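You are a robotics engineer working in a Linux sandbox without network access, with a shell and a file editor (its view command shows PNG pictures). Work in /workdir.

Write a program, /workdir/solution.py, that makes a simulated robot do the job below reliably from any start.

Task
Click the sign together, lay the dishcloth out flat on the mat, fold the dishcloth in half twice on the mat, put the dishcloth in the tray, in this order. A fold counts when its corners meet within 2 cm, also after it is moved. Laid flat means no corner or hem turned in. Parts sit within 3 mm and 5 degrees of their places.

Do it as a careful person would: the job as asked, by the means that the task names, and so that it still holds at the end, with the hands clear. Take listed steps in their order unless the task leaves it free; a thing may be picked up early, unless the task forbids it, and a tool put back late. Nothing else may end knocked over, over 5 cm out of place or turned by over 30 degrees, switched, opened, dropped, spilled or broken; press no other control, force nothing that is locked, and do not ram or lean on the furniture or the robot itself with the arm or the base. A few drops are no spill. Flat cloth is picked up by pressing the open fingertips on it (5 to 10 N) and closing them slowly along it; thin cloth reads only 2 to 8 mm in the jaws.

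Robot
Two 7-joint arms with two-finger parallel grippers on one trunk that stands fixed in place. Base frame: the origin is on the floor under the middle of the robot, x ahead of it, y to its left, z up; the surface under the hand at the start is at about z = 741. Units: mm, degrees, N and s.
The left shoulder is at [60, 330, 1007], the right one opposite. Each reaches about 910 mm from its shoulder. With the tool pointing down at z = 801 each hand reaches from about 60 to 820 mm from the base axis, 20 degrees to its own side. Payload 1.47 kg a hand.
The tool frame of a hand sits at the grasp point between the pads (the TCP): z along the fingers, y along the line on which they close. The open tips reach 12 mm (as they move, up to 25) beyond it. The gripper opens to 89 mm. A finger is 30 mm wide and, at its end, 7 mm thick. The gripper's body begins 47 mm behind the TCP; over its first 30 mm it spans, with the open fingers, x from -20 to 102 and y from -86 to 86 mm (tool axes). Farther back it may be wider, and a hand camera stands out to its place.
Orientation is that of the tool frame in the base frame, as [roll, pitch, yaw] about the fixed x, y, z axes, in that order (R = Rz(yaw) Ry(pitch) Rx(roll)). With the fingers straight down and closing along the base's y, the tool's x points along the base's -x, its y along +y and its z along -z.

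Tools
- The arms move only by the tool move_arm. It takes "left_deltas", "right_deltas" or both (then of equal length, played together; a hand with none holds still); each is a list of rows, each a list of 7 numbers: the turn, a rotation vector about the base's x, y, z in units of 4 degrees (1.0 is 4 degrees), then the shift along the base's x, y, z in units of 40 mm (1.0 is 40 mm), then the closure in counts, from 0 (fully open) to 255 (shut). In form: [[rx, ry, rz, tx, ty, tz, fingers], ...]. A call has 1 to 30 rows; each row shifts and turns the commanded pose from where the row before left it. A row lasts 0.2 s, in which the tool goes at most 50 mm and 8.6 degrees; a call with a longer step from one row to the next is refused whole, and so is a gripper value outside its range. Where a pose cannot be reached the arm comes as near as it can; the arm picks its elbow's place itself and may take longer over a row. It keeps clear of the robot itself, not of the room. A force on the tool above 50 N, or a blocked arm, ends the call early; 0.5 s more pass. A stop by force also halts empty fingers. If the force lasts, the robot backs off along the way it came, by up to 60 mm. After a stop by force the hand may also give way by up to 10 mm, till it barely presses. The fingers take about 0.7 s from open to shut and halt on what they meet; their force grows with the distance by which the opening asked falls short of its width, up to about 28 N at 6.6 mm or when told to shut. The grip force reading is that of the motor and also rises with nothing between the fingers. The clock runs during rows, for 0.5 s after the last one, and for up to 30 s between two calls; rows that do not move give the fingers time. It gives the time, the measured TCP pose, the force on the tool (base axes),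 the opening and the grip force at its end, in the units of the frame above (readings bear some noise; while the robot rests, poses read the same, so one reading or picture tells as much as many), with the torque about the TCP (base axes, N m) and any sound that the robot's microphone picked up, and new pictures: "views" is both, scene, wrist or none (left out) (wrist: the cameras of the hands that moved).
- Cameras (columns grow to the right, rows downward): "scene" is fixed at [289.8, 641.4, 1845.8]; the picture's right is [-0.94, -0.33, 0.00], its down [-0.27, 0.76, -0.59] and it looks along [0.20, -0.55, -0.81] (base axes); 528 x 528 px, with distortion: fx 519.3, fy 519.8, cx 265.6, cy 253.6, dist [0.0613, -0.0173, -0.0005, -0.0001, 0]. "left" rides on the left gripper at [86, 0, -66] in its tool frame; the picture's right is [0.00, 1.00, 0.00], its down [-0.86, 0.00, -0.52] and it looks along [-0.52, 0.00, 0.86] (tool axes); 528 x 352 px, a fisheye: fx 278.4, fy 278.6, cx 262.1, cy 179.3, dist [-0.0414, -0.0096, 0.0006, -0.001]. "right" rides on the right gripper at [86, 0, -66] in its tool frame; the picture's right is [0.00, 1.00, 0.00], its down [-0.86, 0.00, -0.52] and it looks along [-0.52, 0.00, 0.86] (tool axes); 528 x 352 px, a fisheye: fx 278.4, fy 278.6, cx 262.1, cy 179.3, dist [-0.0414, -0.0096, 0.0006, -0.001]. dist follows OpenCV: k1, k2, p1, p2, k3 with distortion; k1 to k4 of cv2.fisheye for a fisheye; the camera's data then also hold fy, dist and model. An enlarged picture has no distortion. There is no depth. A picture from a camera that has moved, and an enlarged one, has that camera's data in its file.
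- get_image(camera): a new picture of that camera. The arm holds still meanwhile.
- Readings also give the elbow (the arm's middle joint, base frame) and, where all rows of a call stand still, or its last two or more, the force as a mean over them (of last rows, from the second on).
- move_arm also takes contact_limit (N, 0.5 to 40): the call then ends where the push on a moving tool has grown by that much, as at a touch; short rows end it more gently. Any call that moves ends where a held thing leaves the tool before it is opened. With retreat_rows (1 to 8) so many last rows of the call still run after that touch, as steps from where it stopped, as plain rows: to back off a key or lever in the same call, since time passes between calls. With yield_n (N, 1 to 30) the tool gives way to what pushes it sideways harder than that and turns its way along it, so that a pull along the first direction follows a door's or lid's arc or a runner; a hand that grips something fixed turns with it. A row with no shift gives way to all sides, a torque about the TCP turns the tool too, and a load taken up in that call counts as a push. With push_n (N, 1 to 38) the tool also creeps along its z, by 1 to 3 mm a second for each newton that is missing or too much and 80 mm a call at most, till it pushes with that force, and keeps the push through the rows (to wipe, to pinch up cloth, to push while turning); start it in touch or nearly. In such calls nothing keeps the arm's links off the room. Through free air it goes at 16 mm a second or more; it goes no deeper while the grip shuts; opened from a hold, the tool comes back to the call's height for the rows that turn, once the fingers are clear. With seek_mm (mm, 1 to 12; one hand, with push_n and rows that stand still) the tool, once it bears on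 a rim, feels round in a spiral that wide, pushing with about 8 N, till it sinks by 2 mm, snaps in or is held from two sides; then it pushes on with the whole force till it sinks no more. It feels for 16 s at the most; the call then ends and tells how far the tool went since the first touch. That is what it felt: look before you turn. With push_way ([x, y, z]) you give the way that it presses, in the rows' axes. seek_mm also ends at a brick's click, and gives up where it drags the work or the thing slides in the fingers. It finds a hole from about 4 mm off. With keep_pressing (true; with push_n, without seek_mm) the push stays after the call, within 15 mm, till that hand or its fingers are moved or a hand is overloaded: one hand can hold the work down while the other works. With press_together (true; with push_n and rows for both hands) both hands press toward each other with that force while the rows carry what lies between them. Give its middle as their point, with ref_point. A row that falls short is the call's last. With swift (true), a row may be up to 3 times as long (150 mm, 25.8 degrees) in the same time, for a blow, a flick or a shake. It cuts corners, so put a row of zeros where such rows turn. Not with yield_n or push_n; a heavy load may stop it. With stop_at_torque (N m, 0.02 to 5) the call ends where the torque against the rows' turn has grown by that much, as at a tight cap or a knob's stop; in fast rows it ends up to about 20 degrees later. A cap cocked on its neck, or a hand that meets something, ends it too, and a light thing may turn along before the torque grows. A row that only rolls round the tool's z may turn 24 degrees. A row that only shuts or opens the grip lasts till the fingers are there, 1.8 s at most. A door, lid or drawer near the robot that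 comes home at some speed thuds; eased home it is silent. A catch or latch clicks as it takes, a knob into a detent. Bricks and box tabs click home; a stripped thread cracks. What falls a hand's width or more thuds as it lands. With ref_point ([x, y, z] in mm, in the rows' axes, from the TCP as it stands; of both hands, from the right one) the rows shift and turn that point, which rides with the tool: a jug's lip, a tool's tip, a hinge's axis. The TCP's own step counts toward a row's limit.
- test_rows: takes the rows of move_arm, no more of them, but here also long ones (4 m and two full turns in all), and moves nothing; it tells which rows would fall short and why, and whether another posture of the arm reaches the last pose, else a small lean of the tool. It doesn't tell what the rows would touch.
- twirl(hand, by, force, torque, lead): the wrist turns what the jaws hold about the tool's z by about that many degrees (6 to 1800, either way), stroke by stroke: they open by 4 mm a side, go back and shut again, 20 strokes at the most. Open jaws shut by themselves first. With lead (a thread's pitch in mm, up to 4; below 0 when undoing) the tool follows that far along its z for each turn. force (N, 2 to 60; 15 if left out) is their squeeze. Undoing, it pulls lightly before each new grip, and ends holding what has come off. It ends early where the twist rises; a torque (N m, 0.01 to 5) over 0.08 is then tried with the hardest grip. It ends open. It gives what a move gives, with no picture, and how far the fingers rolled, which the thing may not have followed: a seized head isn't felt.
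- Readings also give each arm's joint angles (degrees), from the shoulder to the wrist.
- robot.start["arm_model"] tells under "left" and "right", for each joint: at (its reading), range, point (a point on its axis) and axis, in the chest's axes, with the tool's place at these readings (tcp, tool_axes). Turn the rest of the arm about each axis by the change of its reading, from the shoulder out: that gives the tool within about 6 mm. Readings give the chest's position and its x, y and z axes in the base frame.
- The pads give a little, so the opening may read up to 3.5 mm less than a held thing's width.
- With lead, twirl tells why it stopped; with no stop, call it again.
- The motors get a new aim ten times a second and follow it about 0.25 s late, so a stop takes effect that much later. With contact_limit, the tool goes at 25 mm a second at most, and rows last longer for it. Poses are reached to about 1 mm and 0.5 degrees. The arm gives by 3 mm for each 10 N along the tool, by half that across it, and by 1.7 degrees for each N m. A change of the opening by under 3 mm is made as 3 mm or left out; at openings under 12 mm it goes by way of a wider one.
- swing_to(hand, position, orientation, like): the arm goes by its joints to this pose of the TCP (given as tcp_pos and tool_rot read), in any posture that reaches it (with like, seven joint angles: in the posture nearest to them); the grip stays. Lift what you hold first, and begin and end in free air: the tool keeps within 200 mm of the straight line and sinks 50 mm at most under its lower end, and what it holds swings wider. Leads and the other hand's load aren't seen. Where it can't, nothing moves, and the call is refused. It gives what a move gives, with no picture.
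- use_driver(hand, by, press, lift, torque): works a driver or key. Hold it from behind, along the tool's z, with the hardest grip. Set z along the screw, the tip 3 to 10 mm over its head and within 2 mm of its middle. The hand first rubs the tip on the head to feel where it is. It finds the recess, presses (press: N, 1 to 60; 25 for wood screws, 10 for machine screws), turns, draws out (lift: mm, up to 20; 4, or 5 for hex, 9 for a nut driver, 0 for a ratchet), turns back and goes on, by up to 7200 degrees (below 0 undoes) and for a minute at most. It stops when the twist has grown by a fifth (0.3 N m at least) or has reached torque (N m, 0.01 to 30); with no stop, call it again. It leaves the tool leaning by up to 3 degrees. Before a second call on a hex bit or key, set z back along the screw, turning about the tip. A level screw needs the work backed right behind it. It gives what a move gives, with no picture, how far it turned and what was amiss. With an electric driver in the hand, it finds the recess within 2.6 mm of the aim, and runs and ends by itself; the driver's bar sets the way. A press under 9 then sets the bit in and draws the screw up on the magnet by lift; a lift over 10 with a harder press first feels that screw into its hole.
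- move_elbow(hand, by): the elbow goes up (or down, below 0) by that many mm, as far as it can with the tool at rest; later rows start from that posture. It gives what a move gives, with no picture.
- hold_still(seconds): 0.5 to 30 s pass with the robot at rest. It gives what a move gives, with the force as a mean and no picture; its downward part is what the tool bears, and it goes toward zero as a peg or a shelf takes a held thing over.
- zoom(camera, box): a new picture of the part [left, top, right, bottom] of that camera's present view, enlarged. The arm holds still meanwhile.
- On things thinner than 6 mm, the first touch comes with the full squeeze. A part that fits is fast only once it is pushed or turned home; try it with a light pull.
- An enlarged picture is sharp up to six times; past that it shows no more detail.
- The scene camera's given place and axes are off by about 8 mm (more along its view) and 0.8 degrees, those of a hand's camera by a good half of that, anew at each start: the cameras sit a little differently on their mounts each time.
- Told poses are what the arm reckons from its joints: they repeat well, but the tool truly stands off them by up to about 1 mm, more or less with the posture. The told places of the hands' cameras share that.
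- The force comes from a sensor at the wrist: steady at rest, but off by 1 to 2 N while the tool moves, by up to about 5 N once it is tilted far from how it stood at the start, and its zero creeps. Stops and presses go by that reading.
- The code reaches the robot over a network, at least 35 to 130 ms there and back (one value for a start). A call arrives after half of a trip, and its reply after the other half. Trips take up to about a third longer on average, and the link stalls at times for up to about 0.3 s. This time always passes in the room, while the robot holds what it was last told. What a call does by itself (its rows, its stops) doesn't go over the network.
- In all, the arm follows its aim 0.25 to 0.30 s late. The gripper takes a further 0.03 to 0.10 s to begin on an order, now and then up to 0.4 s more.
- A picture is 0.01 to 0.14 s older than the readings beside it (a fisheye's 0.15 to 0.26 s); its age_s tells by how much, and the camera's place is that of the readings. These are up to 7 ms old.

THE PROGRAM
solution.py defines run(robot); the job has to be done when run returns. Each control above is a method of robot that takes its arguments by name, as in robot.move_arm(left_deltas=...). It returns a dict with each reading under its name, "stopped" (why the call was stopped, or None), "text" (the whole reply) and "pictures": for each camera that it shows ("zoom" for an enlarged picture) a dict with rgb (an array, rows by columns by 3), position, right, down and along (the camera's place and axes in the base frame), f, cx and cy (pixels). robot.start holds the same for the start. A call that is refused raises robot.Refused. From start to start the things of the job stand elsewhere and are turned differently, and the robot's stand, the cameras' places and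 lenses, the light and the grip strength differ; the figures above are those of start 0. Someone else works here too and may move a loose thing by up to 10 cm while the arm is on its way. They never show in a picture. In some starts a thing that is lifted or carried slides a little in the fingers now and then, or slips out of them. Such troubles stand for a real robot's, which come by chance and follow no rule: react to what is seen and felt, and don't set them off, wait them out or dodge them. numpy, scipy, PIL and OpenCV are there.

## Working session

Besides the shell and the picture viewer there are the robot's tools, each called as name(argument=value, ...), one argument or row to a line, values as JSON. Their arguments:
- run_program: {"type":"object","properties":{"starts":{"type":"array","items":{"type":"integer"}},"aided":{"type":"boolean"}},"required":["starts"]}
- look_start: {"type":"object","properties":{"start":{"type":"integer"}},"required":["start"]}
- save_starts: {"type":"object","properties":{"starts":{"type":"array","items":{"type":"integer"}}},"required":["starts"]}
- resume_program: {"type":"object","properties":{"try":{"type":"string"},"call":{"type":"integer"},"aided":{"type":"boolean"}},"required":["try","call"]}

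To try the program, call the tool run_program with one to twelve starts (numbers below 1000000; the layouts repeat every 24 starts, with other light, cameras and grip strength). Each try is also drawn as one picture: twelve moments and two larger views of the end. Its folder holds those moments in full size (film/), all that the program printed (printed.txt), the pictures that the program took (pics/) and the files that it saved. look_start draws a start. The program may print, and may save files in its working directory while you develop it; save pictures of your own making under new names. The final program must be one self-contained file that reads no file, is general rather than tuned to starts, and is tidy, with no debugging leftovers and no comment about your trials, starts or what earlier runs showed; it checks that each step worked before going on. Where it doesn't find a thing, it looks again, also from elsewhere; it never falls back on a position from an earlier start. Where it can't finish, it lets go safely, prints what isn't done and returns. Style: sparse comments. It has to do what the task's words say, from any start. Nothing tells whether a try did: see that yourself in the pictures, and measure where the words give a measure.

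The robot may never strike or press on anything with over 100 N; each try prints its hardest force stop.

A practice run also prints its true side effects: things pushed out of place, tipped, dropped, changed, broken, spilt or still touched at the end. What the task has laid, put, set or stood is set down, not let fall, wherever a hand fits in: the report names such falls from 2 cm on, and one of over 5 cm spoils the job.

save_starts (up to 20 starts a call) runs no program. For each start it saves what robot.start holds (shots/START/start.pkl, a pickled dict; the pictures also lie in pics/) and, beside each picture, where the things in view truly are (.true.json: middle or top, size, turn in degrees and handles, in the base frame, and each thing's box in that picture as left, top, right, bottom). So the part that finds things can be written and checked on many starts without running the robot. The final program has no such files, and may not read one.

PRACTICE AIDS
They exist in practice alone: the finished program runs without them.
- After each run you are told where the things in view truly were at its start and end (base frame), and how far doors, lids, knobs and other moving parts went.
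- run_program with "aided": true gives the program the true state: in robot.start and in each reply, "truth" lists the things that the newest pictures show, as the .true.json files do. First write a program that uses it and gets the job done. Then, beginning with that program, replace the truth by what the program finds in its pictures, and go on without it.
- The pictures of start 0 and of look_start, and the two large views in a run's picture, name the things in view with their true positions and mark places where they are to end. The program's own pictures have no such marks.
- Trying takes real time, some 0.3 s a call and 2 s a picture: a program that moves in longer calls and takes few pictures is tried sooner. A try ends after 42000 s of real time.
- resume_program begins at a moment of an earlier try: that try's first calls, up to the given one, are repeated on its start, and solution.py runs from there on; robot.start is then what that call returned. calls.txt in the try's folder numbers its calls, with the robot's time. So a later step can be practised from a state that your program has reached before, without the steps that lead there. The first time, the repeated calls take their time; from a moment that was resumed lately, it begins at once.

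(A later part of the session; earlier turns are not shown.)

```bash
cd /workdir && cat src/e_chart.py
```

```text
# ---------------------------------------------------------------- finding things

# Ranges of log R/G, log B/G and log G, each less the table's own.
SHADES = {
    "table": ((-0.09, 0.06), (-0.10, 0.20), (-1.2, 0.5)),
    "mat": ((0.04, 0.135), (-0.32, -0.19), (-0.3, 0.5)),
    "tray": ((-0.14, 0.15), (-0.45, -0.15), (0.42, 2)),
    "paper": ((0.11, 0.25), (-0.30, -0.12), (0.05, 2)),
    "black": ((0.08, 0.26), (-0.25, -0.09), (-1.5, -0.1)),
    "steel": ((0.09, 0.24), (-0.225, -0.08), (0.0, 2)),
    "grey": ((0.08, 0.26), (-0.25, -0.08), (-1.7, 0.5)),
    "red": ((0.62, 3), (-0.45, 0.05), (-1.5, 0.3)),
    "yellow": ((0.1, 0.55), (-3, -0.58), (-1, 2)),
    "brown": ((0.27, 0.62), (-0.95, -0.37), (-0.9, 0.6)),
    "cloth": ((0.145, 3), (-0.37, -0.19), (-1.3, 2)),
}
CELL = 2.0
KIT = ((Foot, 1), (Card, 1), (Clip, 1), (Frame, 1), (Post, 2))
OUTLOOKS = {"left": ((430, 400), (640, 420), (640, 140)), "right": ((640, -60), (640, -350), (440, -130))}


def shades(view):
    """The picture's colours less those of the table, which is the bluest large thing in it.

    Burnt-out white is taken for cloth next to red stripes, and for the tray or paper elsewhere.
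    """
    rgb = cv2.GaussianBlur(view.rgb, (0, 0), 0.9)
    r, g, b = np.log(rgb + 4).transpose(2, 0, 1)
    colours = np.stack([r - g, b - g, g], -1)
    lit = colours[g > np.percentile(g, 90) - 1.3]
    blueness = lit[:, 1] - lit[:, 0]
    mode = np.percentile(blueness, 96)
    for _ in range(3):
        mode = np.median(blueness[np.abs(blueness - mode) < 0.08])
    colours -= np.median(lit[np.abs(blueness - mode) < 0.08], 0)
    burnt = (rgb.max(-1) > 243) & (rgb.min(-1) > 180)
    striped = cv2.dilate(np.uint8(colours[..., 0] > 0.35), np.ones((31, 31)))[burnt]
    colours[burnt] = np.where(striped[:, None], (0.27, -0.27, 1), (0.13, -0.27, 1))
    return colours


def matches(colours, shade):
    low, high = np.transpose(SHADES[shade])
    return ((colours > low) & (colours < high)).all(-1)


def grown(mask, mm):
    """The mask grown by so many millimetres, or shrunk if below zero."""
    if mm < 0:
        return ~grown(~mask, -mm)
    return cv2.distanceTransform(np.uint8(~mask), cv2.DIST_L2, 5) <= mm / CELL


def largest(mask):
    _, labels, stats, _ = cv2.connectedComponentsWithStats(np.uint8(mask))
    return labels == 1 + stats[1:, 4].argmax() if len(stats) > 1 else mask


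def footprint(pieces, half):
    mask = np.zeros((2 * half + 1, 2 * half + 1), np.uint8)
    for piece in pieces:
        cv2.fillConvexPoly(mask, cv2.convexHull(np.int32((piece[:, 1::-1] / CELL + half) * 16)), 1, shift=4)
    return mask > 0


def share(layer, mask):
    """The mean of a layer under a mask, for each place of the mask."""
    return cv2.filter2D(layer, -1, np.float32(mask) / mask.sum(), borderType=cv2.BORDER_CONSTANT)


class Chart:
    """The table seen from above, put together from wide pictures."""

    def __init__(self, views, low=(130, -720), high=(1030, 800)):
        self.views = views
        self.grid = np.stack(np.meshgrid(*(np.arange(a, a + (b - a) // (4 * CELL) * 4 * CELL - 1, CELL) for a, b in zip(low[:2], high[:2])), indexing="ij"), -1)
        self.colours = [shades(view) for view in views]
        self.free = [~own_hand(view, 5 if view.mount.any() else 16) & (colours[..., 2] > -1.7)
                     for view, colours in zip(views, self.colours)]

    def cover(self, pieces, margin=5):
        """Leaves out whatever these pieces account for."""
        self.free = [free & ~stencil(view, pieces, margin) for view, free in zip(self.views, self.free)]

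    def layer(self, shade, z):
        """For each cell at this height, how far the pictures show this shade there; steep views count most."""
        coarse = cv2.resize(self.grid, None, fx=0.25, fy=0.25)
        points = np.dstack([coarse, np.full(coarse.shape[:2], z)])
        shown, seen = 0, 0.02
        for view, colours, free in zip(self.views, self.colours, self.free):
            pixels, weight = (cv2.resize(np.float32(values), self.grid.shape[1::-1])
                              for values in (view.project(points), unit(view.origin - points)[..., 2] ** 6))
            both = cv2.remap(np.float32(np.dstack([matches(colours, shade) & free, free])), pixels, None, cv2.INTER_LINEAR)
            shown, seen = shown + both[..., 0] * weight, seen + both[..., 1] * weight
        return shown / seen

    def best(self, score, yaws):
        """The best value, place and yaw of a map that is made for each yaw."""
        found = []
        for yaw in yaws:
            values = score(turn(Z, yaw))
            cell = np.unravel_index(values.argmax(), values.shape)
            found.append((values[cell], at(self.grid[cell], TABLE), yaw))
        return max(found, key=lambda way: way[0])

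    def slab(self, evidence, size, yaws):
        piece = block((-size[0] / 2, size[0] / 2), (-size[1] / 2, size[1] / 2), (0,))

        def score(R):
            return share(evidence, footprint([piece @ R.T], int(norm(piece[0]) / CELL) + 2))

        return self.best(score, self.best(score, yaws)[2] + np.arange(-2, 2.1, 0.5))

    def find(self, kind, allowed, disturbed):
        """Score and pose for each way in which such a part may lie, the likeliest first."""
        found = [(self.spot(kind, R, allowed), handicap) for R, handicap in kind.lies if disturbed or kind is not Card or not handicap]
        return [way[0] for way in sorted(found, key=lambda way: way[1] - way[0][0])]

    def spot(self, kind, R, allowed):
        """Score and pose of the likeliest part of this kind that lies in orientation R, at any yaw."""
        model = kind(Z * 0, R)
        pieces = placed(model.solid, -model.centre, R)
        floor, top, raised = np.vstack(pieces)[:, 2].min(), np.vstack(pieces)[:, 2].max(), kind.raised * model.upright
        cuts = [(self.layer(kind.shade, round(TABLE + raised + (top - floor) * level)),
                 [piece * kind.core for piece in pieces if piece[:, 2].min() <= floor + (top - floor) * level <= piece[:, 2].max()])
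                for level in kind.levels]
        clutter = 0.5 * self.layer("cloth", 741) + self.layer("brown", 750) if kind is Post else 0

        def score(spin):
            masks = [footprint(placed(cut, 0, spin), 44) for _, cut in cuts]
            around = grown(masks[0], 20) & ~grown(masks[0], 10)
            inside = np.mean([share(layer, mask) for (layer, _), mask in zip(cuts, masks)], 0)
            return (inside - share(0.7 * cuts[0][0] + clutter, around)) * allowed

        value, p, yaw = self.best(score, range(0, 360 if kind is Frame else 180, 10))
        return value, (p + Z * (raised - floor) - turn(Z, yaw) @ model.centre, turn(Z, yaw) @ R)


def look_over(rig, shift=0):
    """Wide pictures of the whole table, each with the camera that took it."""
    views = {}
    for hand in rig.hands:
        hand.other.park()
        hand.grip(89)
        for place in OUTLOOKS[hand.side]:
            place = at(place, TABLE) + shift * Y - abs(shift) * X
            R = tool(0 if place[0] > 560 else hand.outward(place), 31)
            hand.go(hand.eye.pose(place, R, 390), R)
            views[hand.eye.wide()] = hand.eye
    return views


def find_furniture(rig, chart):
    """Places the table's edges, the mat, the leaflet and the carton."""
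    table, paper = chart.layer("table", 741), chart.layer("paper", 741)
    rig.low, rig.high = np.percentile(chart.grid[grown(grown(table > 0.5, -8), 8)], (0.05, 99.95), axis=0)
    sure, p, yaw = chart.slab(chart.layer("mat", 741) - table, (330, 460), range(-16, 17, 4))
    rig.mat = at(p, MAT), yaw

    def foot_line(R):
        bands = ([block((0, 24), (-210, 210), (0,))], [block((-20, 0), (-210, 210), (0,))],
                 [block((0, 24), (212 * s, 240 * s), (0,)) for s in (1, -1)])
        return sum(share(layer, footprint(placed(band, 0, R), 130)) for layer, band in zip((paper, table, table / 2), bands))

    upright, p, yaw = chart.best(foot_line, range(-40, 41, 2))
    if sure < 0.5 or upright < 1.5:
        raise Failed("the mat and the leaflet are not in sight")
    R = turn(Z, yaw)
    rig.fixtures = {"leaflet": [Box(p + R @ (96 + 46 * s, 0, 133), R @ turn(Y, -19 * s), (12, 424, 284)) for s in (-1, 1)]}
    brown = largest(grown(grown(chart.layer("brown", 810) > 0.5, -25), 25))
    if brown.any():
        middle, size, yaw = cv2.minAreaRect(np.float32(chart.grid[brown]))
        rig.fixtures["carton"] = [Box(at(middle, TABLE + 58), turn(Z, yaw), (*np.maximum(np.add(size, 30), 200), 116))]


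def walls(tray):
    return [Box(tray.centre + tray.R[:, axis] * sign * (tray.half[axis] - inset), tray.R @ turn((Y, -X)[axis], sign * lean),
                np.where(np.arange(3) == axis, 6, (*(2 * tray.half[:2]), 64 / cos(lean))))
            for axis, inset, lean in ((0, 33, 45), (1, 22, 32)) for sign in (1, -1)]


def find_tray(rig, chart):
    evidence = chart.layer("tray", 803) - chart.layer("table", 803) - chart.layer("mat", 803)
    evidence -= chart.grid[..., 1] > rig.mat[0][1] - 150
    sure, p, yaw = chart.slab(evidence, (406, 274), range(-90, 90, 4))
    dbg2('tray sure %.2f' % sure, p, yaw)  #dbg
    if sure < 0.3:
        raise Failed("the tray is not in sight")
    rig.tray = Box(p + Z * 32, turn(Z, yaw), (412, 280, 64))
    rig.fixtures["tray"] = walls(rig.tray)


def mask_known(rig, chart, sought=None):
    """Covers all that is known in the pictures and returns the cells in which a part could be."""
    lettering = Box(rig.mat[0] - heading(rig.mat[1]) * 141, turn(Z, rig.mat[1]), (16, 120, 1))
    floor = Box(at(rig.tray.centre, TABLE), rig.tray.R, (290, 200, 1))
    for view, free in zip(chart.views, chart.free):
        ground = view.onto(np.indices(view.size).T, TABLE)[..., :2]
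        free &= ((ground > rig.low + 10) & (ground < rig.high - 10)).all(-1)
    for box in itertools.chain([lettering, floor], *(boxes for name, boxes in rig.fixtures.items()
                                                     if name != "block" or type(sought) is not Card)):
        chart.cover([box.lattice()], 4)
    for part in rig.parts:
        if not part.stands_on(sought):
            chart.cover(part.pieces(), 2)
    allowed = ((chart.grid > rig.low + 25) & (chart.grid < rig.high - 25)).all(-1)
    return allowed & (rig.fixtures["leaflet"][0].distance(np.dstack([chart.grid, np.full(allowed.shape, TABLE)])) > 4)


def find_parts(rig, views):
    """Adds the parts that are not accounted for, leaving out places where a closer look has shown nothing."""
    chart = Chart(views, rig.low, rig.high)
    free = mask_known(rig, chart) * np.clip(1.25 - norm(chart.grid - rig.mat[0][:2]) / 1500, 0, 1)
    for kind, count in KIT:
        allowed = free.copy()
        for part in rig.doubted:
            allowed *= (norm(chart.grid - part.centre[:2]) > 30) | (type(part) is not kind)
        for _ in range(count - len(rig.all(kind))):
            sure, pose = chart.find(kind, allowed, rig.disturbed)[0]
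            if sure > 0.33:
                rig.parts.append(kind(*pose))
                chart.cover(rig.parts[-1].pieces(), 6)


def settle_on(rig, part, views, reach):
    """Fits a part that rests on the table; returns the share of its outline that the pictures confirm."""
    lean, rise = 3 if type(part) is Card and part.in_block else 0, 0.3 if views[0].mount.any() else 5
    return measure(rig, part, views, (reach, reach, rise), (lean, 0, reach),
                   [r for r in (12, 8, 5, 3, 2, 1, 0.6) if r <= 1.5 * reach], turn(Z, bearing(part.R[:, 0])))


def recognise(rig, part, eye):
    """Searches for the part around its last place and measures it."""
    kind, before = type(part), part.pose
    chart = Chart([eye.wide()], part.centre - 170, part.centre + 170)
    nearness = np.clip(1.1 - norm(chart.grid - part.centre[:2]) / 400, 0, 1)
    found = chart.find(kind, mask_known(rig, chart, part) * nearness, rig.disturbed)
    if found[0][0] < 0.25:
        return False
    sightings = [kind(p, R @ turn(Z, 180) if kind is Foot and R[:, 0] @ part.R[:, 0] < 0 else R)
                 for sure, (p, R) in found[:None if rig.disturbed else 1] if sure > 0.25]
    view, fits = eye.zoom(sightings[0].centre, 170), []
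    for guess in (guess for sighting in sightings for guess in sighting.guesses()):
        part.place(*guess)
        fits.append((settle_on(rig, part, [view], 6) - 0.17 * (kind is Post and part.upright), part.pose))
    support, pose = max(fits, key=lambda way: way[0])
    part.confirmed = support > 0.63
    part.place(*(pose if part.confirmed else before))
    if part.confirmed:
        part.read(view)
        chart.cover(part.pieces(), 3)
        cloth = grown(grown(chart.layer("cloth", TABLE + 5) > 0.5, -6), 6)
        part.touches_cloth = (cloth & (norm(chart.grid - part.centre[:2]) < 30)).sum() > 10
        dbg2('near cloth', part.name, np.min(norm(chart.grid - part.centre[:2])[cloth], initial=200).round(), part.touches_cloth)  #dbg
        if kind is Card and part.in_block:
            rig.fixtures["block"] = [Box(at(part.p, TABLE + 10), turn(Z, bearing(part.R[:, 0])), (76, 28, 20))]
    return part.confirmed


def inspect(rig, part):
    """Looks at a part from close by, from several places if need be; tells whether it is there."""
    hands = sorted((hand for hand in rig.hands if not hand.held), key=lambda hand: norm(part.p - hand.chain.shoulder))
    tried = []
    for hand in hands:
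        spots = hand.eye.vantages(part.centre, hand.outward(part.p) + np.arange(-70, 71, 35), (20, 35, 50, 65), (250,), alone=True)

        def drawback(spot):
            camera = spot[0] + spot[1] @ hand.eye.place
            ray = unit(part.centre - camera)
            hidden = np.any([box.hides(camera, part.pieces()[0], 4) for box in neighbours(rig, part)], 0).mean()
            askance = abs(abs(ray @ part.R[:, 1]) - part.facing) * (abs(part.R[2, 1]) < 0.5)
            return (spot[3] + 8 * (1 + ray[2]) + 12 * askance + 15 * hidden
                    + sum(max(0, 40 - norm(turn_between(R, spot[1]))) for R in tried) / 4)

        for _ in range(min(len(spots), 3 - len(tried))):
            spot = min(spots, key=drawback)
            tried.append(spot[1])
            hand.other.park()
            hand.grip(89)
            hand.go(*spot[:3])
            if recognise(rig, part, hand.eye):
                return True
    return False


def take_stock(rig, views, kinds):
    """Finds parts in the wide pictures and keeps those of these kinds only if a closer look bears them out."""
    for _ in range(4):
        find_parts(rig, views)
        wrong = [part for kind in kinds for part in rig.all(kind) if not (part.host or part.confirmed or inspect(rig, part))]
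        rig.doubted += wrong
        rig.parts = [part for part in rig.parts if part not in wrong]
        if not wrong:
            return


def votes(rig, kind, view):
    """What each pixel says for or against a part of this kind along its ray.

    What known things hide does not count against it, and a ground that may have its shade counts less for it.
    """
    colours, mat = shades(view), Box(rig.mat[0], turn(Z, rig.mat[1]), (340, 470, 1))
    top = block(*np.transpose([rig.low, rig.high]), (TABLE,))
    ground = view.onto(np.indices(view.size).T, TABLE)
    doubtful = ((ground < top[0] - Z) | (ground > top[-1] + Z)).any(-1)
    doubtful |= stencil(view, [box.lattice() for name in ("leaflet", "carton") for box in rig.fixtures.get(name, [])], 2)
    match = matches(colours, kind.shade) | matches(colours, "grey") & (mat.distance(ground) > 3) & (kind is Frame)
    known = [piece for part in rig.parts for piece in part.pieces()] + [box.lattice() for box in rig.fixtures.get("block", [])]
    alike = [piece for part in rig.parts if part.shade == kind.shade for piece in part.pieces()]
    return np.where(match, 1 - 0.6 * doubtful, -2.0 * ~stencil(view, known, 1)) * ~stencil(view, alike, 2) * ~own_hand(view, 5)


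class Hull:
    """For each cell of space, how far the pictures agree on a part of this kind there."""

    def __init__(self, rig, kind, views, low, high, cell):
        self.foot, self.kind, self.low, self.cell = rig.all(Foot)[0], kind, at(np.maximum(low[:2], rig.low + 20), TABLE + 1), cell
        spans = [np.arange(a, b, cell) for a, b in zip(self.low, at(np.minimum(high[:2], rig.high - 20), TABLE + 200))]
        self.grid = np.stack(np.meshgrid(*spans, indexing="ij"), -1)
        total = sum(cv2.remap(np.float32(votes(rig, kind, view)), np.float32(view.project(self.grid)).reshape(len(self.grid), -1, 2),
                              None, cv2.INTER_LINEAR) for view in views)
        self.values, leaflet = np.clip(total / 3, -1, 1).reshape(self.grid.shape[:3]), rig.fixtures["leaflet"][0]
        live, self.gaps = self.values > -1, np.full(self.values.shape, 99.0)
        self.gaps[live] = rig.clearance(np.pad(self.grid[live], ((0, 0), (0, 1)))[:, None])
        behind = (self.grid - leaflet.centre) @ leaflet.R
        self.values[(self.gaps < -2) | (behind[..., 0] > 0) & (np.abs(behind[..., 1]) < 220)] = -1

    def at(self, points):
        """The agreement at these points, and how far they are from anything that could bear the part."""
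        cells = np.rint((points - self.low) / self.cell).astype(int)
        inside = np.clip(cells, 0, np.subtract(self.values.shape, 1))
        index = tuple(np.moveaxis(inside, -1, 0))
        return np.where((cells == inside).all(-1), self.values[index], -1), self.gaps[index]

    def tumbled(self):
        """Scores and poses of the part in any orientation, found by letting random ones climb."""
        rng, model = np.random.default_rng(0), self.kind(0 * Z, np.eye(3))
        points, seeds = model.marrow(), self.grid[self.values > 0.35]
        if not len(seeds):
            return []

        def score(centres, turns):
            values, gaps = self.at(np.einsum("nij,kj->nki", turns.as_matrix(), points) + centres[:, None])
            return values.mean(1) - np.clip(gaps.min(1) - 6, 0, 40) / 40 - norm((centres - self.foot.p)[:, :2]) / 2000

        turns = Rotation.from_quat(rng.normal(size=(20000, 4)))
        centres = rng.choice(seeds, len(turns)) - turns.apply(rng.choice(points, len(turns)))
        scores = score(centres, turns)
        for spread in np.repeat((8, 5, 3, 2, 1), 12):
            best = scores.argsort()[-int(80 * spread):]
            centres, turns, scores = centres[best], turns[best], scores[best]
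            moved = centres + rng.normal(0, spread / 2, centres.shape)
            turned = Rotation.from_rotvec(rng.normal(0, spread / 50, centres.shape)) * turns
            now = score(moved, turned)
            better = now > scores
            centres[better], scores[better] = moved[better], now[better]
            turns = Rotation.from_quat(np.where(better[:, None], turned.as_quat(), turns.as_quat()))
        return [(value, (centre - R @ model.centre, R)) for value, centre, R in zip(scores, centres, turns.as_matrix())]

    def perched(self):
        """Scores and poses of a post that stands on the foot; only its top shows."""
        places = block(range(-50, 51, 2), range(-24, 25, 2), (14,)) @ self.foot.R.T + self.foot.p
        scores = self.at(places[:, None] + barrel([(6, 60), (3, 60), (2, 68)]))[0].mean(1)
        return [(scores.max(), (places[scores.argmax()], np.eye(3)))]

    def likeliest(self, count):
        """The best few poses that differ from each other, as parts."""
        found = []
        for score, pose in sorted(self.tumbled() + (self.perched() if self.kind is Post else []), key=lambda way: -way[0]):
            part = self.kind(*pose)
            if score > 0.1 and all(norm(part.centre - other.centre) > 8 or abs(part.R[:, 2] @ other.R[:, 2]) < 0.9 for other in found):
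                found.append(part)
                dbg2('  hull', part.name, round(float(score), 2), fmt(part.centre), fmt(part.R.T * 100))  #dbg
                if len(found) == count:
                    break
        return found


def circle(rig, point):
    """Wide and enlarged pictures of a place from up to four different sides."""
    wides, zooms, rays = [], [], []
    for hand in sorted(rig.hands, key=lambda hand: -norm(point - hand.chain.shoulder)):
        spots = hand.eye.vantages(point, hand.outward(point) + np.arange(-90, 91, 30), (10, 30, 50, 65), (250,), alone=True)
        spots = [(spot, unit(point - spot[0] - spot[1] @ hand.eye.place)) for spot in spots]
        for _ in range(min(len(spots), 4 - len(rays) if rays or norm(point - hand.chain.shoulder) < norm(point - hand.other.chain.shoulder) else 2)):
            spot, ray = min(spots, key=lambda way: way[0][3] / 40 - min((norm(way[1] - ray) for ray in rays), default=0) + 0.5 * way[1][2])
            rays.append(ray)
            with contextlib.suppress(Failed):
                hand.other.park()
                hand.grip(89)
                hand.go(*spot[:3])
                wides.append(hand.eye.wide())
                zooms.append(hand.eye.zoom(point, 170))
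    return wides, zooms


def examine(rig, kind, centre, expected=()):
    """Looks from several sides for a part that rests at this place in whatever way; adds and returns it if it is there."""
    (wides, zooms), foot, fits = circle(rig, centre), rig.all(Foot)[0], []
    if KEEP_HUNT: pickle.dump(dict(kind=kind.__name__, centre=centre, expected=[q.pose for q in expected], views=[[({**v.picture, 'rgb': cv2.imencode('.png', v.picture['rgb'])[1]}, v.p, v.R, v.width, v.mount) for v in vs] for vs in (wides, zooms)]), open('hunt%d.pkl' % len(LOG), 'wb')); keep(rig, 'huntstate%d.pkl' % len(LOG))  #dbg
    if not wides:
        return None
    if expected:
        settle_on(rig, foot, zooms, 4)
    hull = Hull(rig, kind, wides, centre - 90, centre + 90, 2.5)
    for sighting in (*expected, *hull.likeliest(3)):
        for part in (kind(*guess) for guess in sighting.guesses()[:None if kind is Post else 1]):
            rig.parts.append(part)
            support = measure(rig, part, zooms, (4, 4, 4), (5, 5, 5))
            fits.append((support + 0.2 * hull.at(part.marrow() @ part.R.T + part.centre)[0].mean(), rig.parts.pop()))
    support, part = max(fits, key=lambda way: way[0], default=(0, None))
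    if support < 0.58:
        return None
    part.read(max(zooms, key=lambda view: abs(view.axes[2] @ part.R[:, 1])))
    part.confirmed = True
    rig.parts.append(part)
    dbg('HUNTED', part.name, round(support, 2), fmt(part.centre), fmt(part.R.T * 100))  #dbg
    return part


def hunt(rig, kind, views):
    """Searches the table for a part that has come to rest in some odd way, leaning or lying on other things."""
    table = Hull(rig, kind, views, rig.low, rig.high, 5)
    for _ in range(3):
        rough = table.likeliest(1)
        if not rough or examine(rig, kind, rough[0].centre):
            return
        table.values[norm(table.grid - rough[0].centre) < 45] = -1


def survey(rig):
    """Charts the table and calibrates both cameras on the sign's foot."""
    views = {}
    for shift in (0, 60, -60):
        views.update(look_over(rig, shift))
        try:
            chart = Chart(list(views))
            find_furniture(rig, chart)
            find_tray(rig, chart)
            take_stock(rig, list(views), [Foot])
            for foot, hand in itertools.product(rig.all(Foot), rig.hands):
                if not hand.eye.calibrated:
                    calibrate(hand, foot)
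        except Failed as why:
            print(f"Looking again: {why}.")
        if all(hand.eye.calibrated for hand in rig.hands):
            break
        rig.parts, rig.doubted = [], []
    else:
        raise Failed("the things on the table were not found")
    chart = Chart([view.mounted(eye.mount) for view, eye in views.items()])
    find_furniture(rig, chart)
    find_tray(rig, chart)
    rig.parts = rig.all(Foot)
    take_stock(rig, chart.views, [kind for kind, _ in KIT])
```

```bash
cd /workdir && cat src/a_core.py
```

```text
"""Click the price sign together, then lay out, fold twice and put away the dishcloth."""
import collections
import contextlib
import functools
import itertools
import re

import cv2
import numpy as np
from scipy.optimize import least_squares
from scipy.spatial.transform import Rotation

X, Y, Z = np.eye(3)
TABLE = 740.0
MAT = 741.0


class Failed(Exception):
    """A step did not work."""


class Hopeless(Exception):
    """Trying again will not help."""


# ---------------------------------------------------------------- geometry

def unit(v):
    v = np.asarray(v, float)
    return v / np.linalg.norm(v, axis=-1, keepdims=True)


def norm(v):
    return np.linalg.norm(v, axis=-1)


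def sin(deg):
    return np.sin(np.radians(deg))


def cos(deg):
    return np.cos(np.radians(deg))


def wrap(deg, period=360):
    return (deg + period / 2) % period - period / 2


def heading(deg):
    return np.array([cos(deg), sin(deg), 0.0])


def bearing(v):
    return np.degrees(np.arctan2(v[1], v[0]))


def at(p, z):
    return np.array([p[0], p[1], z], float)


def turn(axis, deg):
    return Rotation.from_rotvec(unit(axis) * np.radians(deg)).as_matrix()


def turn_between(R0, R1):
    return Rotation.from_matrix(R1 @ R0.T).as_rotvec(degrees=True)


def tool(azimuth, tilt=0.0, roll=0.0):
    """Fingers down, camera side toward the azimuth; a positive tilt points them to that side."""
    return turn(Z, azimuth) @ turn(Y, -tilt) @ turn(X, roll) @ np.diag([1.0, -1.0, -1.0])


def tip(width):
    """How far the fingertips reach beyond the TCP at this opening."""
    return 12 + 13 * np.sqrt(max(0.0, 1 - (width / 89) ** 2))


def ramp(n):
    return np.arange(1, n + 1) / n


def polyline(points, step):
    points = np.array(points, float)
    s = np.r_[0, np.cumsum(norm(np.diff(points, axis=0)))]
    marks = ramp(int(np.ceil(s[-1] / step))) * s[-1]
    return np.stack([np.interp(marks, s, column) for column in points.T], 1)


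class Box:
    def __init__(self, centre, R, size):
        self.centre, self.R, self.half = np.array(centre, float), R, np.array(size, float) / 2

    def lattice(self):
        return block(*np.outer(self.half, np.linspace(-1, 1, 7))) @ self.R.T + self.centre

    def distance(self, points):
        d = np.abs((points - self.centre) @ self.R) - self.half
        return norm(np.maximum(d, 0)) + np.minimum(d.max(-1), 0)

    def hides(self, origin, points, margin):
        start, ways = (origin - self.centre) @ self.R, (points - origin) @ self.R + 1e-9
        a, b = (-self.half - margin - start) / ways, (self.half + margin - start) / ways
        enter, leave = np.minimum(a, b).max(-1), np.maximum(a, b).min(-1)
        return (enter < leave) & (enter < 1) & (enter > 0)


def boxed(pieces, p, R):
    return [Box(p + R @ (piece.min(0) + piece.max(0)) / 2, R, np.ptp(piece, axis=0)) for piece in pieces]


def balls_in(low, high, radius):
    """Spheres (x, y, z, r) that line the inside of a box."""
    low, high = np.array(low) + radius, np.array(high) - radius
    axes = [np.linspace(a, b, 1 + int(np.ceil(abs(b - a) / (1.6 * radius) - 1e-6))) for a, b in zip(low, high)]
    return np.array([(*p, radius) for p in itertools.product(*axes)])


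@functools.lru_cache(None)
def hand_shape(width):
    w, t = width / 2, tip(width)
    linkage = [(x, w + y, t - z, 10) for x in (-4, 4) for y, z in ((10, 46), (22, 55), (34, 64), (42 - w / 5, 68 + w / 4))]
    finger = np.vstack([balls_in((-15, w, t - 14), (15, w + 7, t), 3.5),
                        balls_in((-15, w, t - 44), (15, w + 14, t - 13), 7), linkage])
    body = np.vstack([balls_in((-24, -51, -75), (24, 51, -46), 12),
                      balls_in((-36, -52, -175), (36, 52, -70), 26),
                      balls_in((-54, -18, -122), (-30, 18, -80), 12),
                      balls_in((76, -20, -102), (110, 20, -60), 14),
                      [(45, 0, -115, 12), (65, 0, -103, 12), (0, 0, -200, 44), (0, 0, -245, 48)]])
    return np.vstack([finger, finger * [1, -1, 1, 1], body])


# ---------------------------------------------------------------- kinematics

class Chain:
    """Batched kinematics of one arm, from the model that the robot tells."""

    def __init__(self, start, side):
        model = start["arm_model"][side]
        origin, axes = np.array(start["chest position"]), np.array(start["chest axes"])
        self.zero, self.limits = np.array(model["at"]), np.array(model["range"])
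        self.points = np.array(model["point"]) @ axes + origin
        self.axes = unit(np.array(model["axis"]) @ axes)
        self.tcp = np.array(model["tcp"]) @ axes + origin
        self.frame = Rotation.from_matrix((np.array(model["tool_axes"]) @ axes).T).as_matrix()
        self.skew = np.array([np.cross(np.eye(3), a) for a in self.axes])
        self.shoulder, self.balked = self.points[0], np.empty((0, 7))

    def forward(self, q):
        d = np.radians(q - self.zero)[..., None, None]
        turns = np.eye(3) + np.sin(d) * self.skew + (1 - np.cos(d)) * (self.skew @ self.skew)
        R, t = np.tile(np.eye(3), (len(q), 1, 1)), np.zeros((len(q), 3))
        points, axes = np.empty((2, len(q), 7, 3))
        for i in range(7):
            points[:, i], axes[:, i] = R @ self.points[i] + t, R @ self.axes[i]
            R = R @ turns[:, i]
            t = points[:, i] - R @ self.points[i]
        return R @ self.tcp + t, R @ self.frame, points, axes

    def linearise(self, q, p, R):
        p0, R0, points, axes = self.forward(q)
        error = np.c_[p - p0, 200 * Rotation.from_matrix(R @ R0.swapaxes(1, 2)).as_rotvec()]
        return error, np.concatenate([np.cross(axes, p0[:, None] - points), 200 * axes], 2)

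    def solve(self, p, R, q, relax=30):
        """Joint angles and a strain figure (above 10: out of reach) for each pose, starting from q."""
        weight = np.array([0, 0, 60, 0, 20, 0, 3.0])
        for i in range(relax + 12):
            error, Jt = self.linearise(q, p, R)
            error *= np.minimum(1, 120 / (norm(error) + 1e-9))[:, None]
            pull = weight * (i < relax)
            step = np.linalg.solve(Jt @ Jt.swapaxes(1, 2) + np.diag(pull + 40),
                                   Jt @ error[..., None] - (pull * np.radians(q))[..., None])[..., 0]
            q = np.clip(q + np.clip(np.degrees(step), -20, 20), self.limits[:, 0] + 3, self.limits[:, 1] - 3)
        error, Jt = self.linearise(q, p, R)
        margin = np.minimum(q - self.limits[:, 0], self.limits[:, 1] - q)
        agility = np.linalg.svd(Jt, compute_uv=False)[:, -1]
        strain = ((q[:, 2] / 50) ** 2 + (q[:, 4] / 70) ** 2 + (q[:, 6] / 170) ** 2
                  + (np.maximum(0, 25 - margin) ** 2).sum(1) / 80
                  + (np.maximum(0, 50 - q[:, 3]) / 9) ** 2 + (np.maximum(0, 50 - agility) / 18) ** 2
                  + 5 * (np.abs(q[:, None] - self.balked).max(2) < 10).sum(1))
        return q, strain + np.where(norm(error) > 1, 100 + norm(error), 0)

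    def postures(self, p, R):
        """The most relaxed posture, elbow up, for each pose."""
        p, R = np.reshape(p, (-1, 3)), np.reshape(R, (-1, 3, 3))
        out = p - 240 * R[:, :, 2] - self.shoulder
        base = np.degrees(np.arctan2(out[:, 1], out[:, 0])) * self.axes[0, 2].round()
        seeds = np.array([(0, 10, 0, 105, q5, q6, q7) for q5, q6 in ((0, 60), (0, -40), (50, 40), (-50, 40))
                          for q7 in (-110, 0, 110)], float)
        q = np.tile(seeds, (len(p), 1))
        q[:, 0] = np.repeat(base, len(seeds))
        q, strain = self.solve(np.repeat(p, len(seeds), 0), np.repeat(R, len(seeds), 0), q)
        best = strain.reshape(len(p), -1).argmin(1) + np.arange(len(p)) * len(seeds)
        return q[best], strain[best]

    def links(self, q):
        """Spheres along the base, the upper arm and the cranked forearm."""
        points, axes = self.forward(q)[2:]
        shoulder, elbow, wrist = points[:, 1], points[:, 3], points[:, 4]
        crank = wrist - axes[:, 4] * ((wrist - elbow) * axes[:, 4]).sum(1, keepdims=True) * 0.7
        balls = [np.c_[a + (b - a) * t, np.full(len(q), radius)] for a, b, radius, count
                 in ((shoulder - Z * 200, shoulder, 76.0, 2), (shoulder, elbow, 66.0, 4), (elbow, crank, 58.0, 2), (crank, wrist, 52.0, 4))
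                 for t in ramp(count)]
        return np.stack(balls, 1)


# ---------------------------------------------------------------- motion

class Rig:
    """The robot with its latest readings and what is known to stand around it."""

    def __init__(self, robot):
        self.robot, self.reading, self.settled, self.rows_played = robot, robot.start, False, 0
        self.fixtures, self.parts = {"unseen": [Box((950, 0, TABLE + 130), np.eye(3), (460, 1400, 260))]}, []
        self.trunk = Box((-35, 0, 1100), np.eye(3), (140, 340, 720))
        self.mat, self.tray, self.low, self.high, self.doubted, self.dragged = None, None, None, None, [], []
        self.strayed, self.uncovered, self.clicks, self.fumbles = False, False, 0, 0
        self.left, self.right = self.hands = Hand(self, "left"), Hand(self, "right")

    def call(self, control, **arguments):
        try:
            reply = getattr(self.robot, control)(**arguments)
        except self.robot.Refused as why:
            raise Failed(f"{control} was refused: {why}") from None
        if "left_tcp_pos" in reply:
            self.reading, self.settled = reply, control == "hold_still"
        self.clicks += "snap" in reply["text"]
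        return reply

    disturbed = property(lambda self: self.strayed or self.uncovered or any(part.fumbled > 1 for part in self.parts))

    def all(self, kind):
        return [part for part in self.parts if type(part) is kind]

    def settle(self):
        """Pictures lag behind the readings, so they only count once the arms have come to rest."""
        if not self.settled:
            self.call("hold_still", seconds=0.8)

    def play(self, tracks, **options):
        """Runs (position, orientation, opening) rows for each hand; None keeps a value. Returns why it stopped."""
        for first in range(0, len(next(iter(tracks.values()))), 30):
            before = {hand: (hand.aim_p, hand.aim_R) for hand in tracks}
            rows = {hand.side + "_deltas": [hand.row(*pose) for pose in track[first:first + 30]]
                    for hand, track in tracks.items()}
            try:
                stopped = self.call("move_arm", views="none", **rows, **options)["stopped"]
            except Failed:
                for hand, aim in before.items():
                    hand.aim_p, hand.aim_R = aim
                raise
            self.rows_played = first + next((int(n) for n in re.findall(r"in row (\d+)", stopped or "")), 30)
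            for hand in tracks:
                if stopped or "push_n" in options:
                    hand.aim_p = hand.p
                if stopped and norm(turn_between(hand.R, hand.aim_R)) > 1.5:
                    hand.aim_R = hand.R
            if stopped:
                return stopped
        return None

    def clearance(self, balls, ignore=(), floor=True):
        """Least gap between each set of spheres and the room."""
        gap = balls[..., 2] - TABLE if floor else np.full(balls.shape[:-1], 999.0)
        loose = [part.boxes() for part in self.parts if part not in ignore and not part.holder]
        for box in itertools.chain([self.trunk], *self.fixtures.values(), *loose):
            gap = np.minimum(gap, box.distance(balls[..., :3]))
        return (gap - balls[..., 3]).min(-1)


class Hand:
    def __init__(self, rig, side):
        self.rig, self.side = rig, side
        self.sign = 1 if side == "left" else -1
        self.chain = Chain(rig.robot.start, side)
        self.aim_p, self.aim_R = self.p, self.R
        self.opening = 0.0 if self.read("finger_force") > 10 else float(self.width)
        self.held, self.squeezed = None, 0.0
        self.eye = Eye(self)

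    def read(self, name):
        return np.array(self.rig.reading[f"{self.side}_{name}"], float)

    p = property(lambda self: self.read("tcp_pos"))
    R = property(lambda self: Rotation.from_euler("xyz", self.read("tool_rot"), degrees=True).as_matrix())
    q = property(lambda self: self.read("joint angles"))
    width = property(lambda self: self.read("gripper_width"))
    force = property(lambda self: self.read("ft_force"))
    torque = property(lambda self: self.read("wrist_torque"))
    other = property(lambda self: self.rig.right if self.sign > 0 else self.rig.left)

    def outward(self, p):
        return bearing(p - self.chain.shoulder)

    def row(self, p, R, opening):
        p = self.aim_p if p is None else np.array(p, float)
        R = self.aim_R if R is None else R
        self.opening = self.opening if opening is None else float(opening)
        row = [*turn_between(self.aim_R, R) / 4, *(p - self.aim_p) / 40, np.clip(255 * (1 - self.opening / 89), 0, 255)]
        self.aim_p, self.aim_R = p, R
        return [float(v) for v in row]

    def play(self, track, **options):
        return self.rig.play({self: track}, **options)

    def line(self, p=None, R=None, opening=None, step=25.0, rows=None):
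        p = self.aim_p if p is None else np.array(p, float)
        spin = np.zeros(3) if R is None else turn_between(self.aim_R, R)
        rows = rows or int(max(1, np.ceil(norm(p - self.aim_p) / step), np.ceil(norm(spin) / 6)))
        return [(self.aim_p + (p - self.aim_p) * t,
                 Rotation.from_rotvec(spin * t, degrees=True).as_matrix() @ self.aim_R, opening) for t in ramp(rows)]

    def move(self, p=None, R=None, opening=None, step=25.0, rest=0):
        """A straight move through free air, which has to arrive; it sinks slowly, since a stop takes effect late."""
        p, R = self.aim_p if p is None else p, self.aim_R if R is None else R
        step = min(step, 8 / max(0.01, -unit(p - self.aim_p + 1e-9)[2]))
        for _ in range(2):
            stopped = self.play(self.line(p, R, opening, step) + [(None, None, None)] * rest)
            if stopped:
                break
            if norm(self.p - p) < 3 and norm(turn_between(self.R, R)) < 2:
                return
            self.aim_p, self.aim_R = self.p, self.R
        raise Failed(f"the {self.side} hand did not arrive: {stopped or 'out of reach'}")

    def grip(self, opening):
        if opening != self.opening:
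            self.play([(None, None, opening)] + [(None, None, None)] * (2 if opening == 0 else 0))

    def shape(self, p, R, opening):
        balls = np.vstack([hand_shape(round(float(opening))), *([self.held.balls()] if self.held else [])])
        centres = np.einsum("nij,kj->nki", np.reshape(R, (-1, 3, 3)), balls[:, :3]) + np.reshape(p, (-1, 1, 3))
        return np.concatenate([centres, np.broadcast_to(balls[:, 3:], (*centres.shape[:2], 1))], 2)

    def body(self, q, opening):
        p, R = self.chain.forward(q)[:2]
        return np.concatenate([self.shape(p, R, opening), self.chain.links(q)], 1)

    def room(self, q, opening, ignore=(), alone=False):
        """Least gap to the room and, unless that is going to make way, to the other arm in each posture."""
        mine = self.body(q, opening)
        if alone:
            return self.rig.clearance(mine, ignore)
        theirs = self.other.body(self.other.q[None], self.other.width)[0]
        large, theirs = mine[:, mine[0, :, 3] > 10], theirs[theirs[:, 3] > 10]
        apart = norm(large[:, :, None, :3] - theirs[:, :3]) - large[:, :, None, 3] - theirs[:, 3]
        return np.minimum(self.rig.clearance(mine, ignore), apart.min((1, 2)) - 30)

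    def routes(self, goal):
        """Ways to the goal in joint space: straight, with the arm raised, with the base turning apart, and by detours."""
        start, base = self.q, np.arange(7) == 0
        ups = [np.array([0, -lift, 0, fold, 0, 0, 0.0]) for lift, fold in ((12, 0), (20, 15), (32, 20), (45, 35))]
        detours = (start + goal) / 2 + np.random.default_rng(0).normal(size=(80, 7)) * np.linspace(12, 40, 80)[:, None]
        vias = [[start + up, goal + up] for up in ups] + [[via] for via in (np.where(base, start, goal), np.where(base, goal, start), *detours)]
        return [[start, goal]] + [[start, *np.clip(via, *(self.chain.limits + [6, -6]).T), goal] for via in vias]

    def route(self, goal):
        """The first way that keeps well clear, or else the clearest."""
        ends, best = self.room(np.array([self.q, goal]), self.width).min(), (-np.inf, None)
        for i, via in enumerate(self.routes(goal)):
            gap = self.room(polyline(via, 4), self.width).min()
            if gap > best[0]:
                best = gap, via
            if best[0] > min(30 if i < 4 else 15, ends - 2):
                break
        if best[0] < min(6, ends - 2):
            dbg2('route', self.q.round(), goal.round(), self.other.q.round(), best[0], ends)  #dbg
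            raise Failed(f"no clear way for the {self.side} arm")
        return best[1]

    def swing(self, q):
        """Goes to a posture along the joints' straight line, in parts that the robot takes as given."""
        start = self.q
        p = self.chain.forward(start + (q - start) * np.linspace(0, 1, 13)[:, None])[0]
        bulge = norm(p - np.linspace(p[0], p[-1], 13)).max()
        if bulge > 120 or p[:, 2].min() < min(p[0, 2], p[-1, 2]) - 30:
            self.swing((start + q) / 2)
            return self.swing(q)
        p, R = (v[0] for v in self.chain.forward(q[None])[:2])
        try:
            stopped = self.rig.call("swing_to", hand=self.side, position=p.tolist(), like=q.tolist(),
                                    orientation=Rotation.from_matrix(R).as_euler("xyz", degrees=True).tolist())["stopped"]
        except Failed:
            if np.abs(q - start).max() < 25:
                raise
            self.swing((start + q) / 2)
            return self.swing(q)
        self.aim_p, self.aim_R = (self.p, self.R) if stopped else (p, R)
        if stopped:
            raise Failed(f"the {self.side} arm was stopped: {stopped}")

    def go(self, p, R, q=None):
        if q is None:
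            (q,), (strain,) = self.chain.postures(p, R)
            if strain > 100:
                raise Failed(f"the {self.side} arm cannot reach {np.round(p)}")
        if np.abs(q - self.q).max() < 12 and self.room(polyline([self.q, q + 1e-3], 3), self.width).min() > 10:
            return self.move(p, R)
        try:
            for posture in self.route(q)[1:]:
                self.swing(posture)
        except Failed:
            self.chain.balked = np.vstack([self.chain.balked, q])
            raise

    def home_in(self, p, R):
        """Corrects for the play in the joints."""
        self.move(p, R, step=10, rest=2)
        if norm(self.p - p) > 0.4:
            self.move(self.aim_p + p - self.p, rest=2)

    def park(self):
        p = np.array([330, self.sign * 600, 1010.0])
        if norm(self.p - p) > 20:
            self.go(p, tool(self.outward(p)))
```

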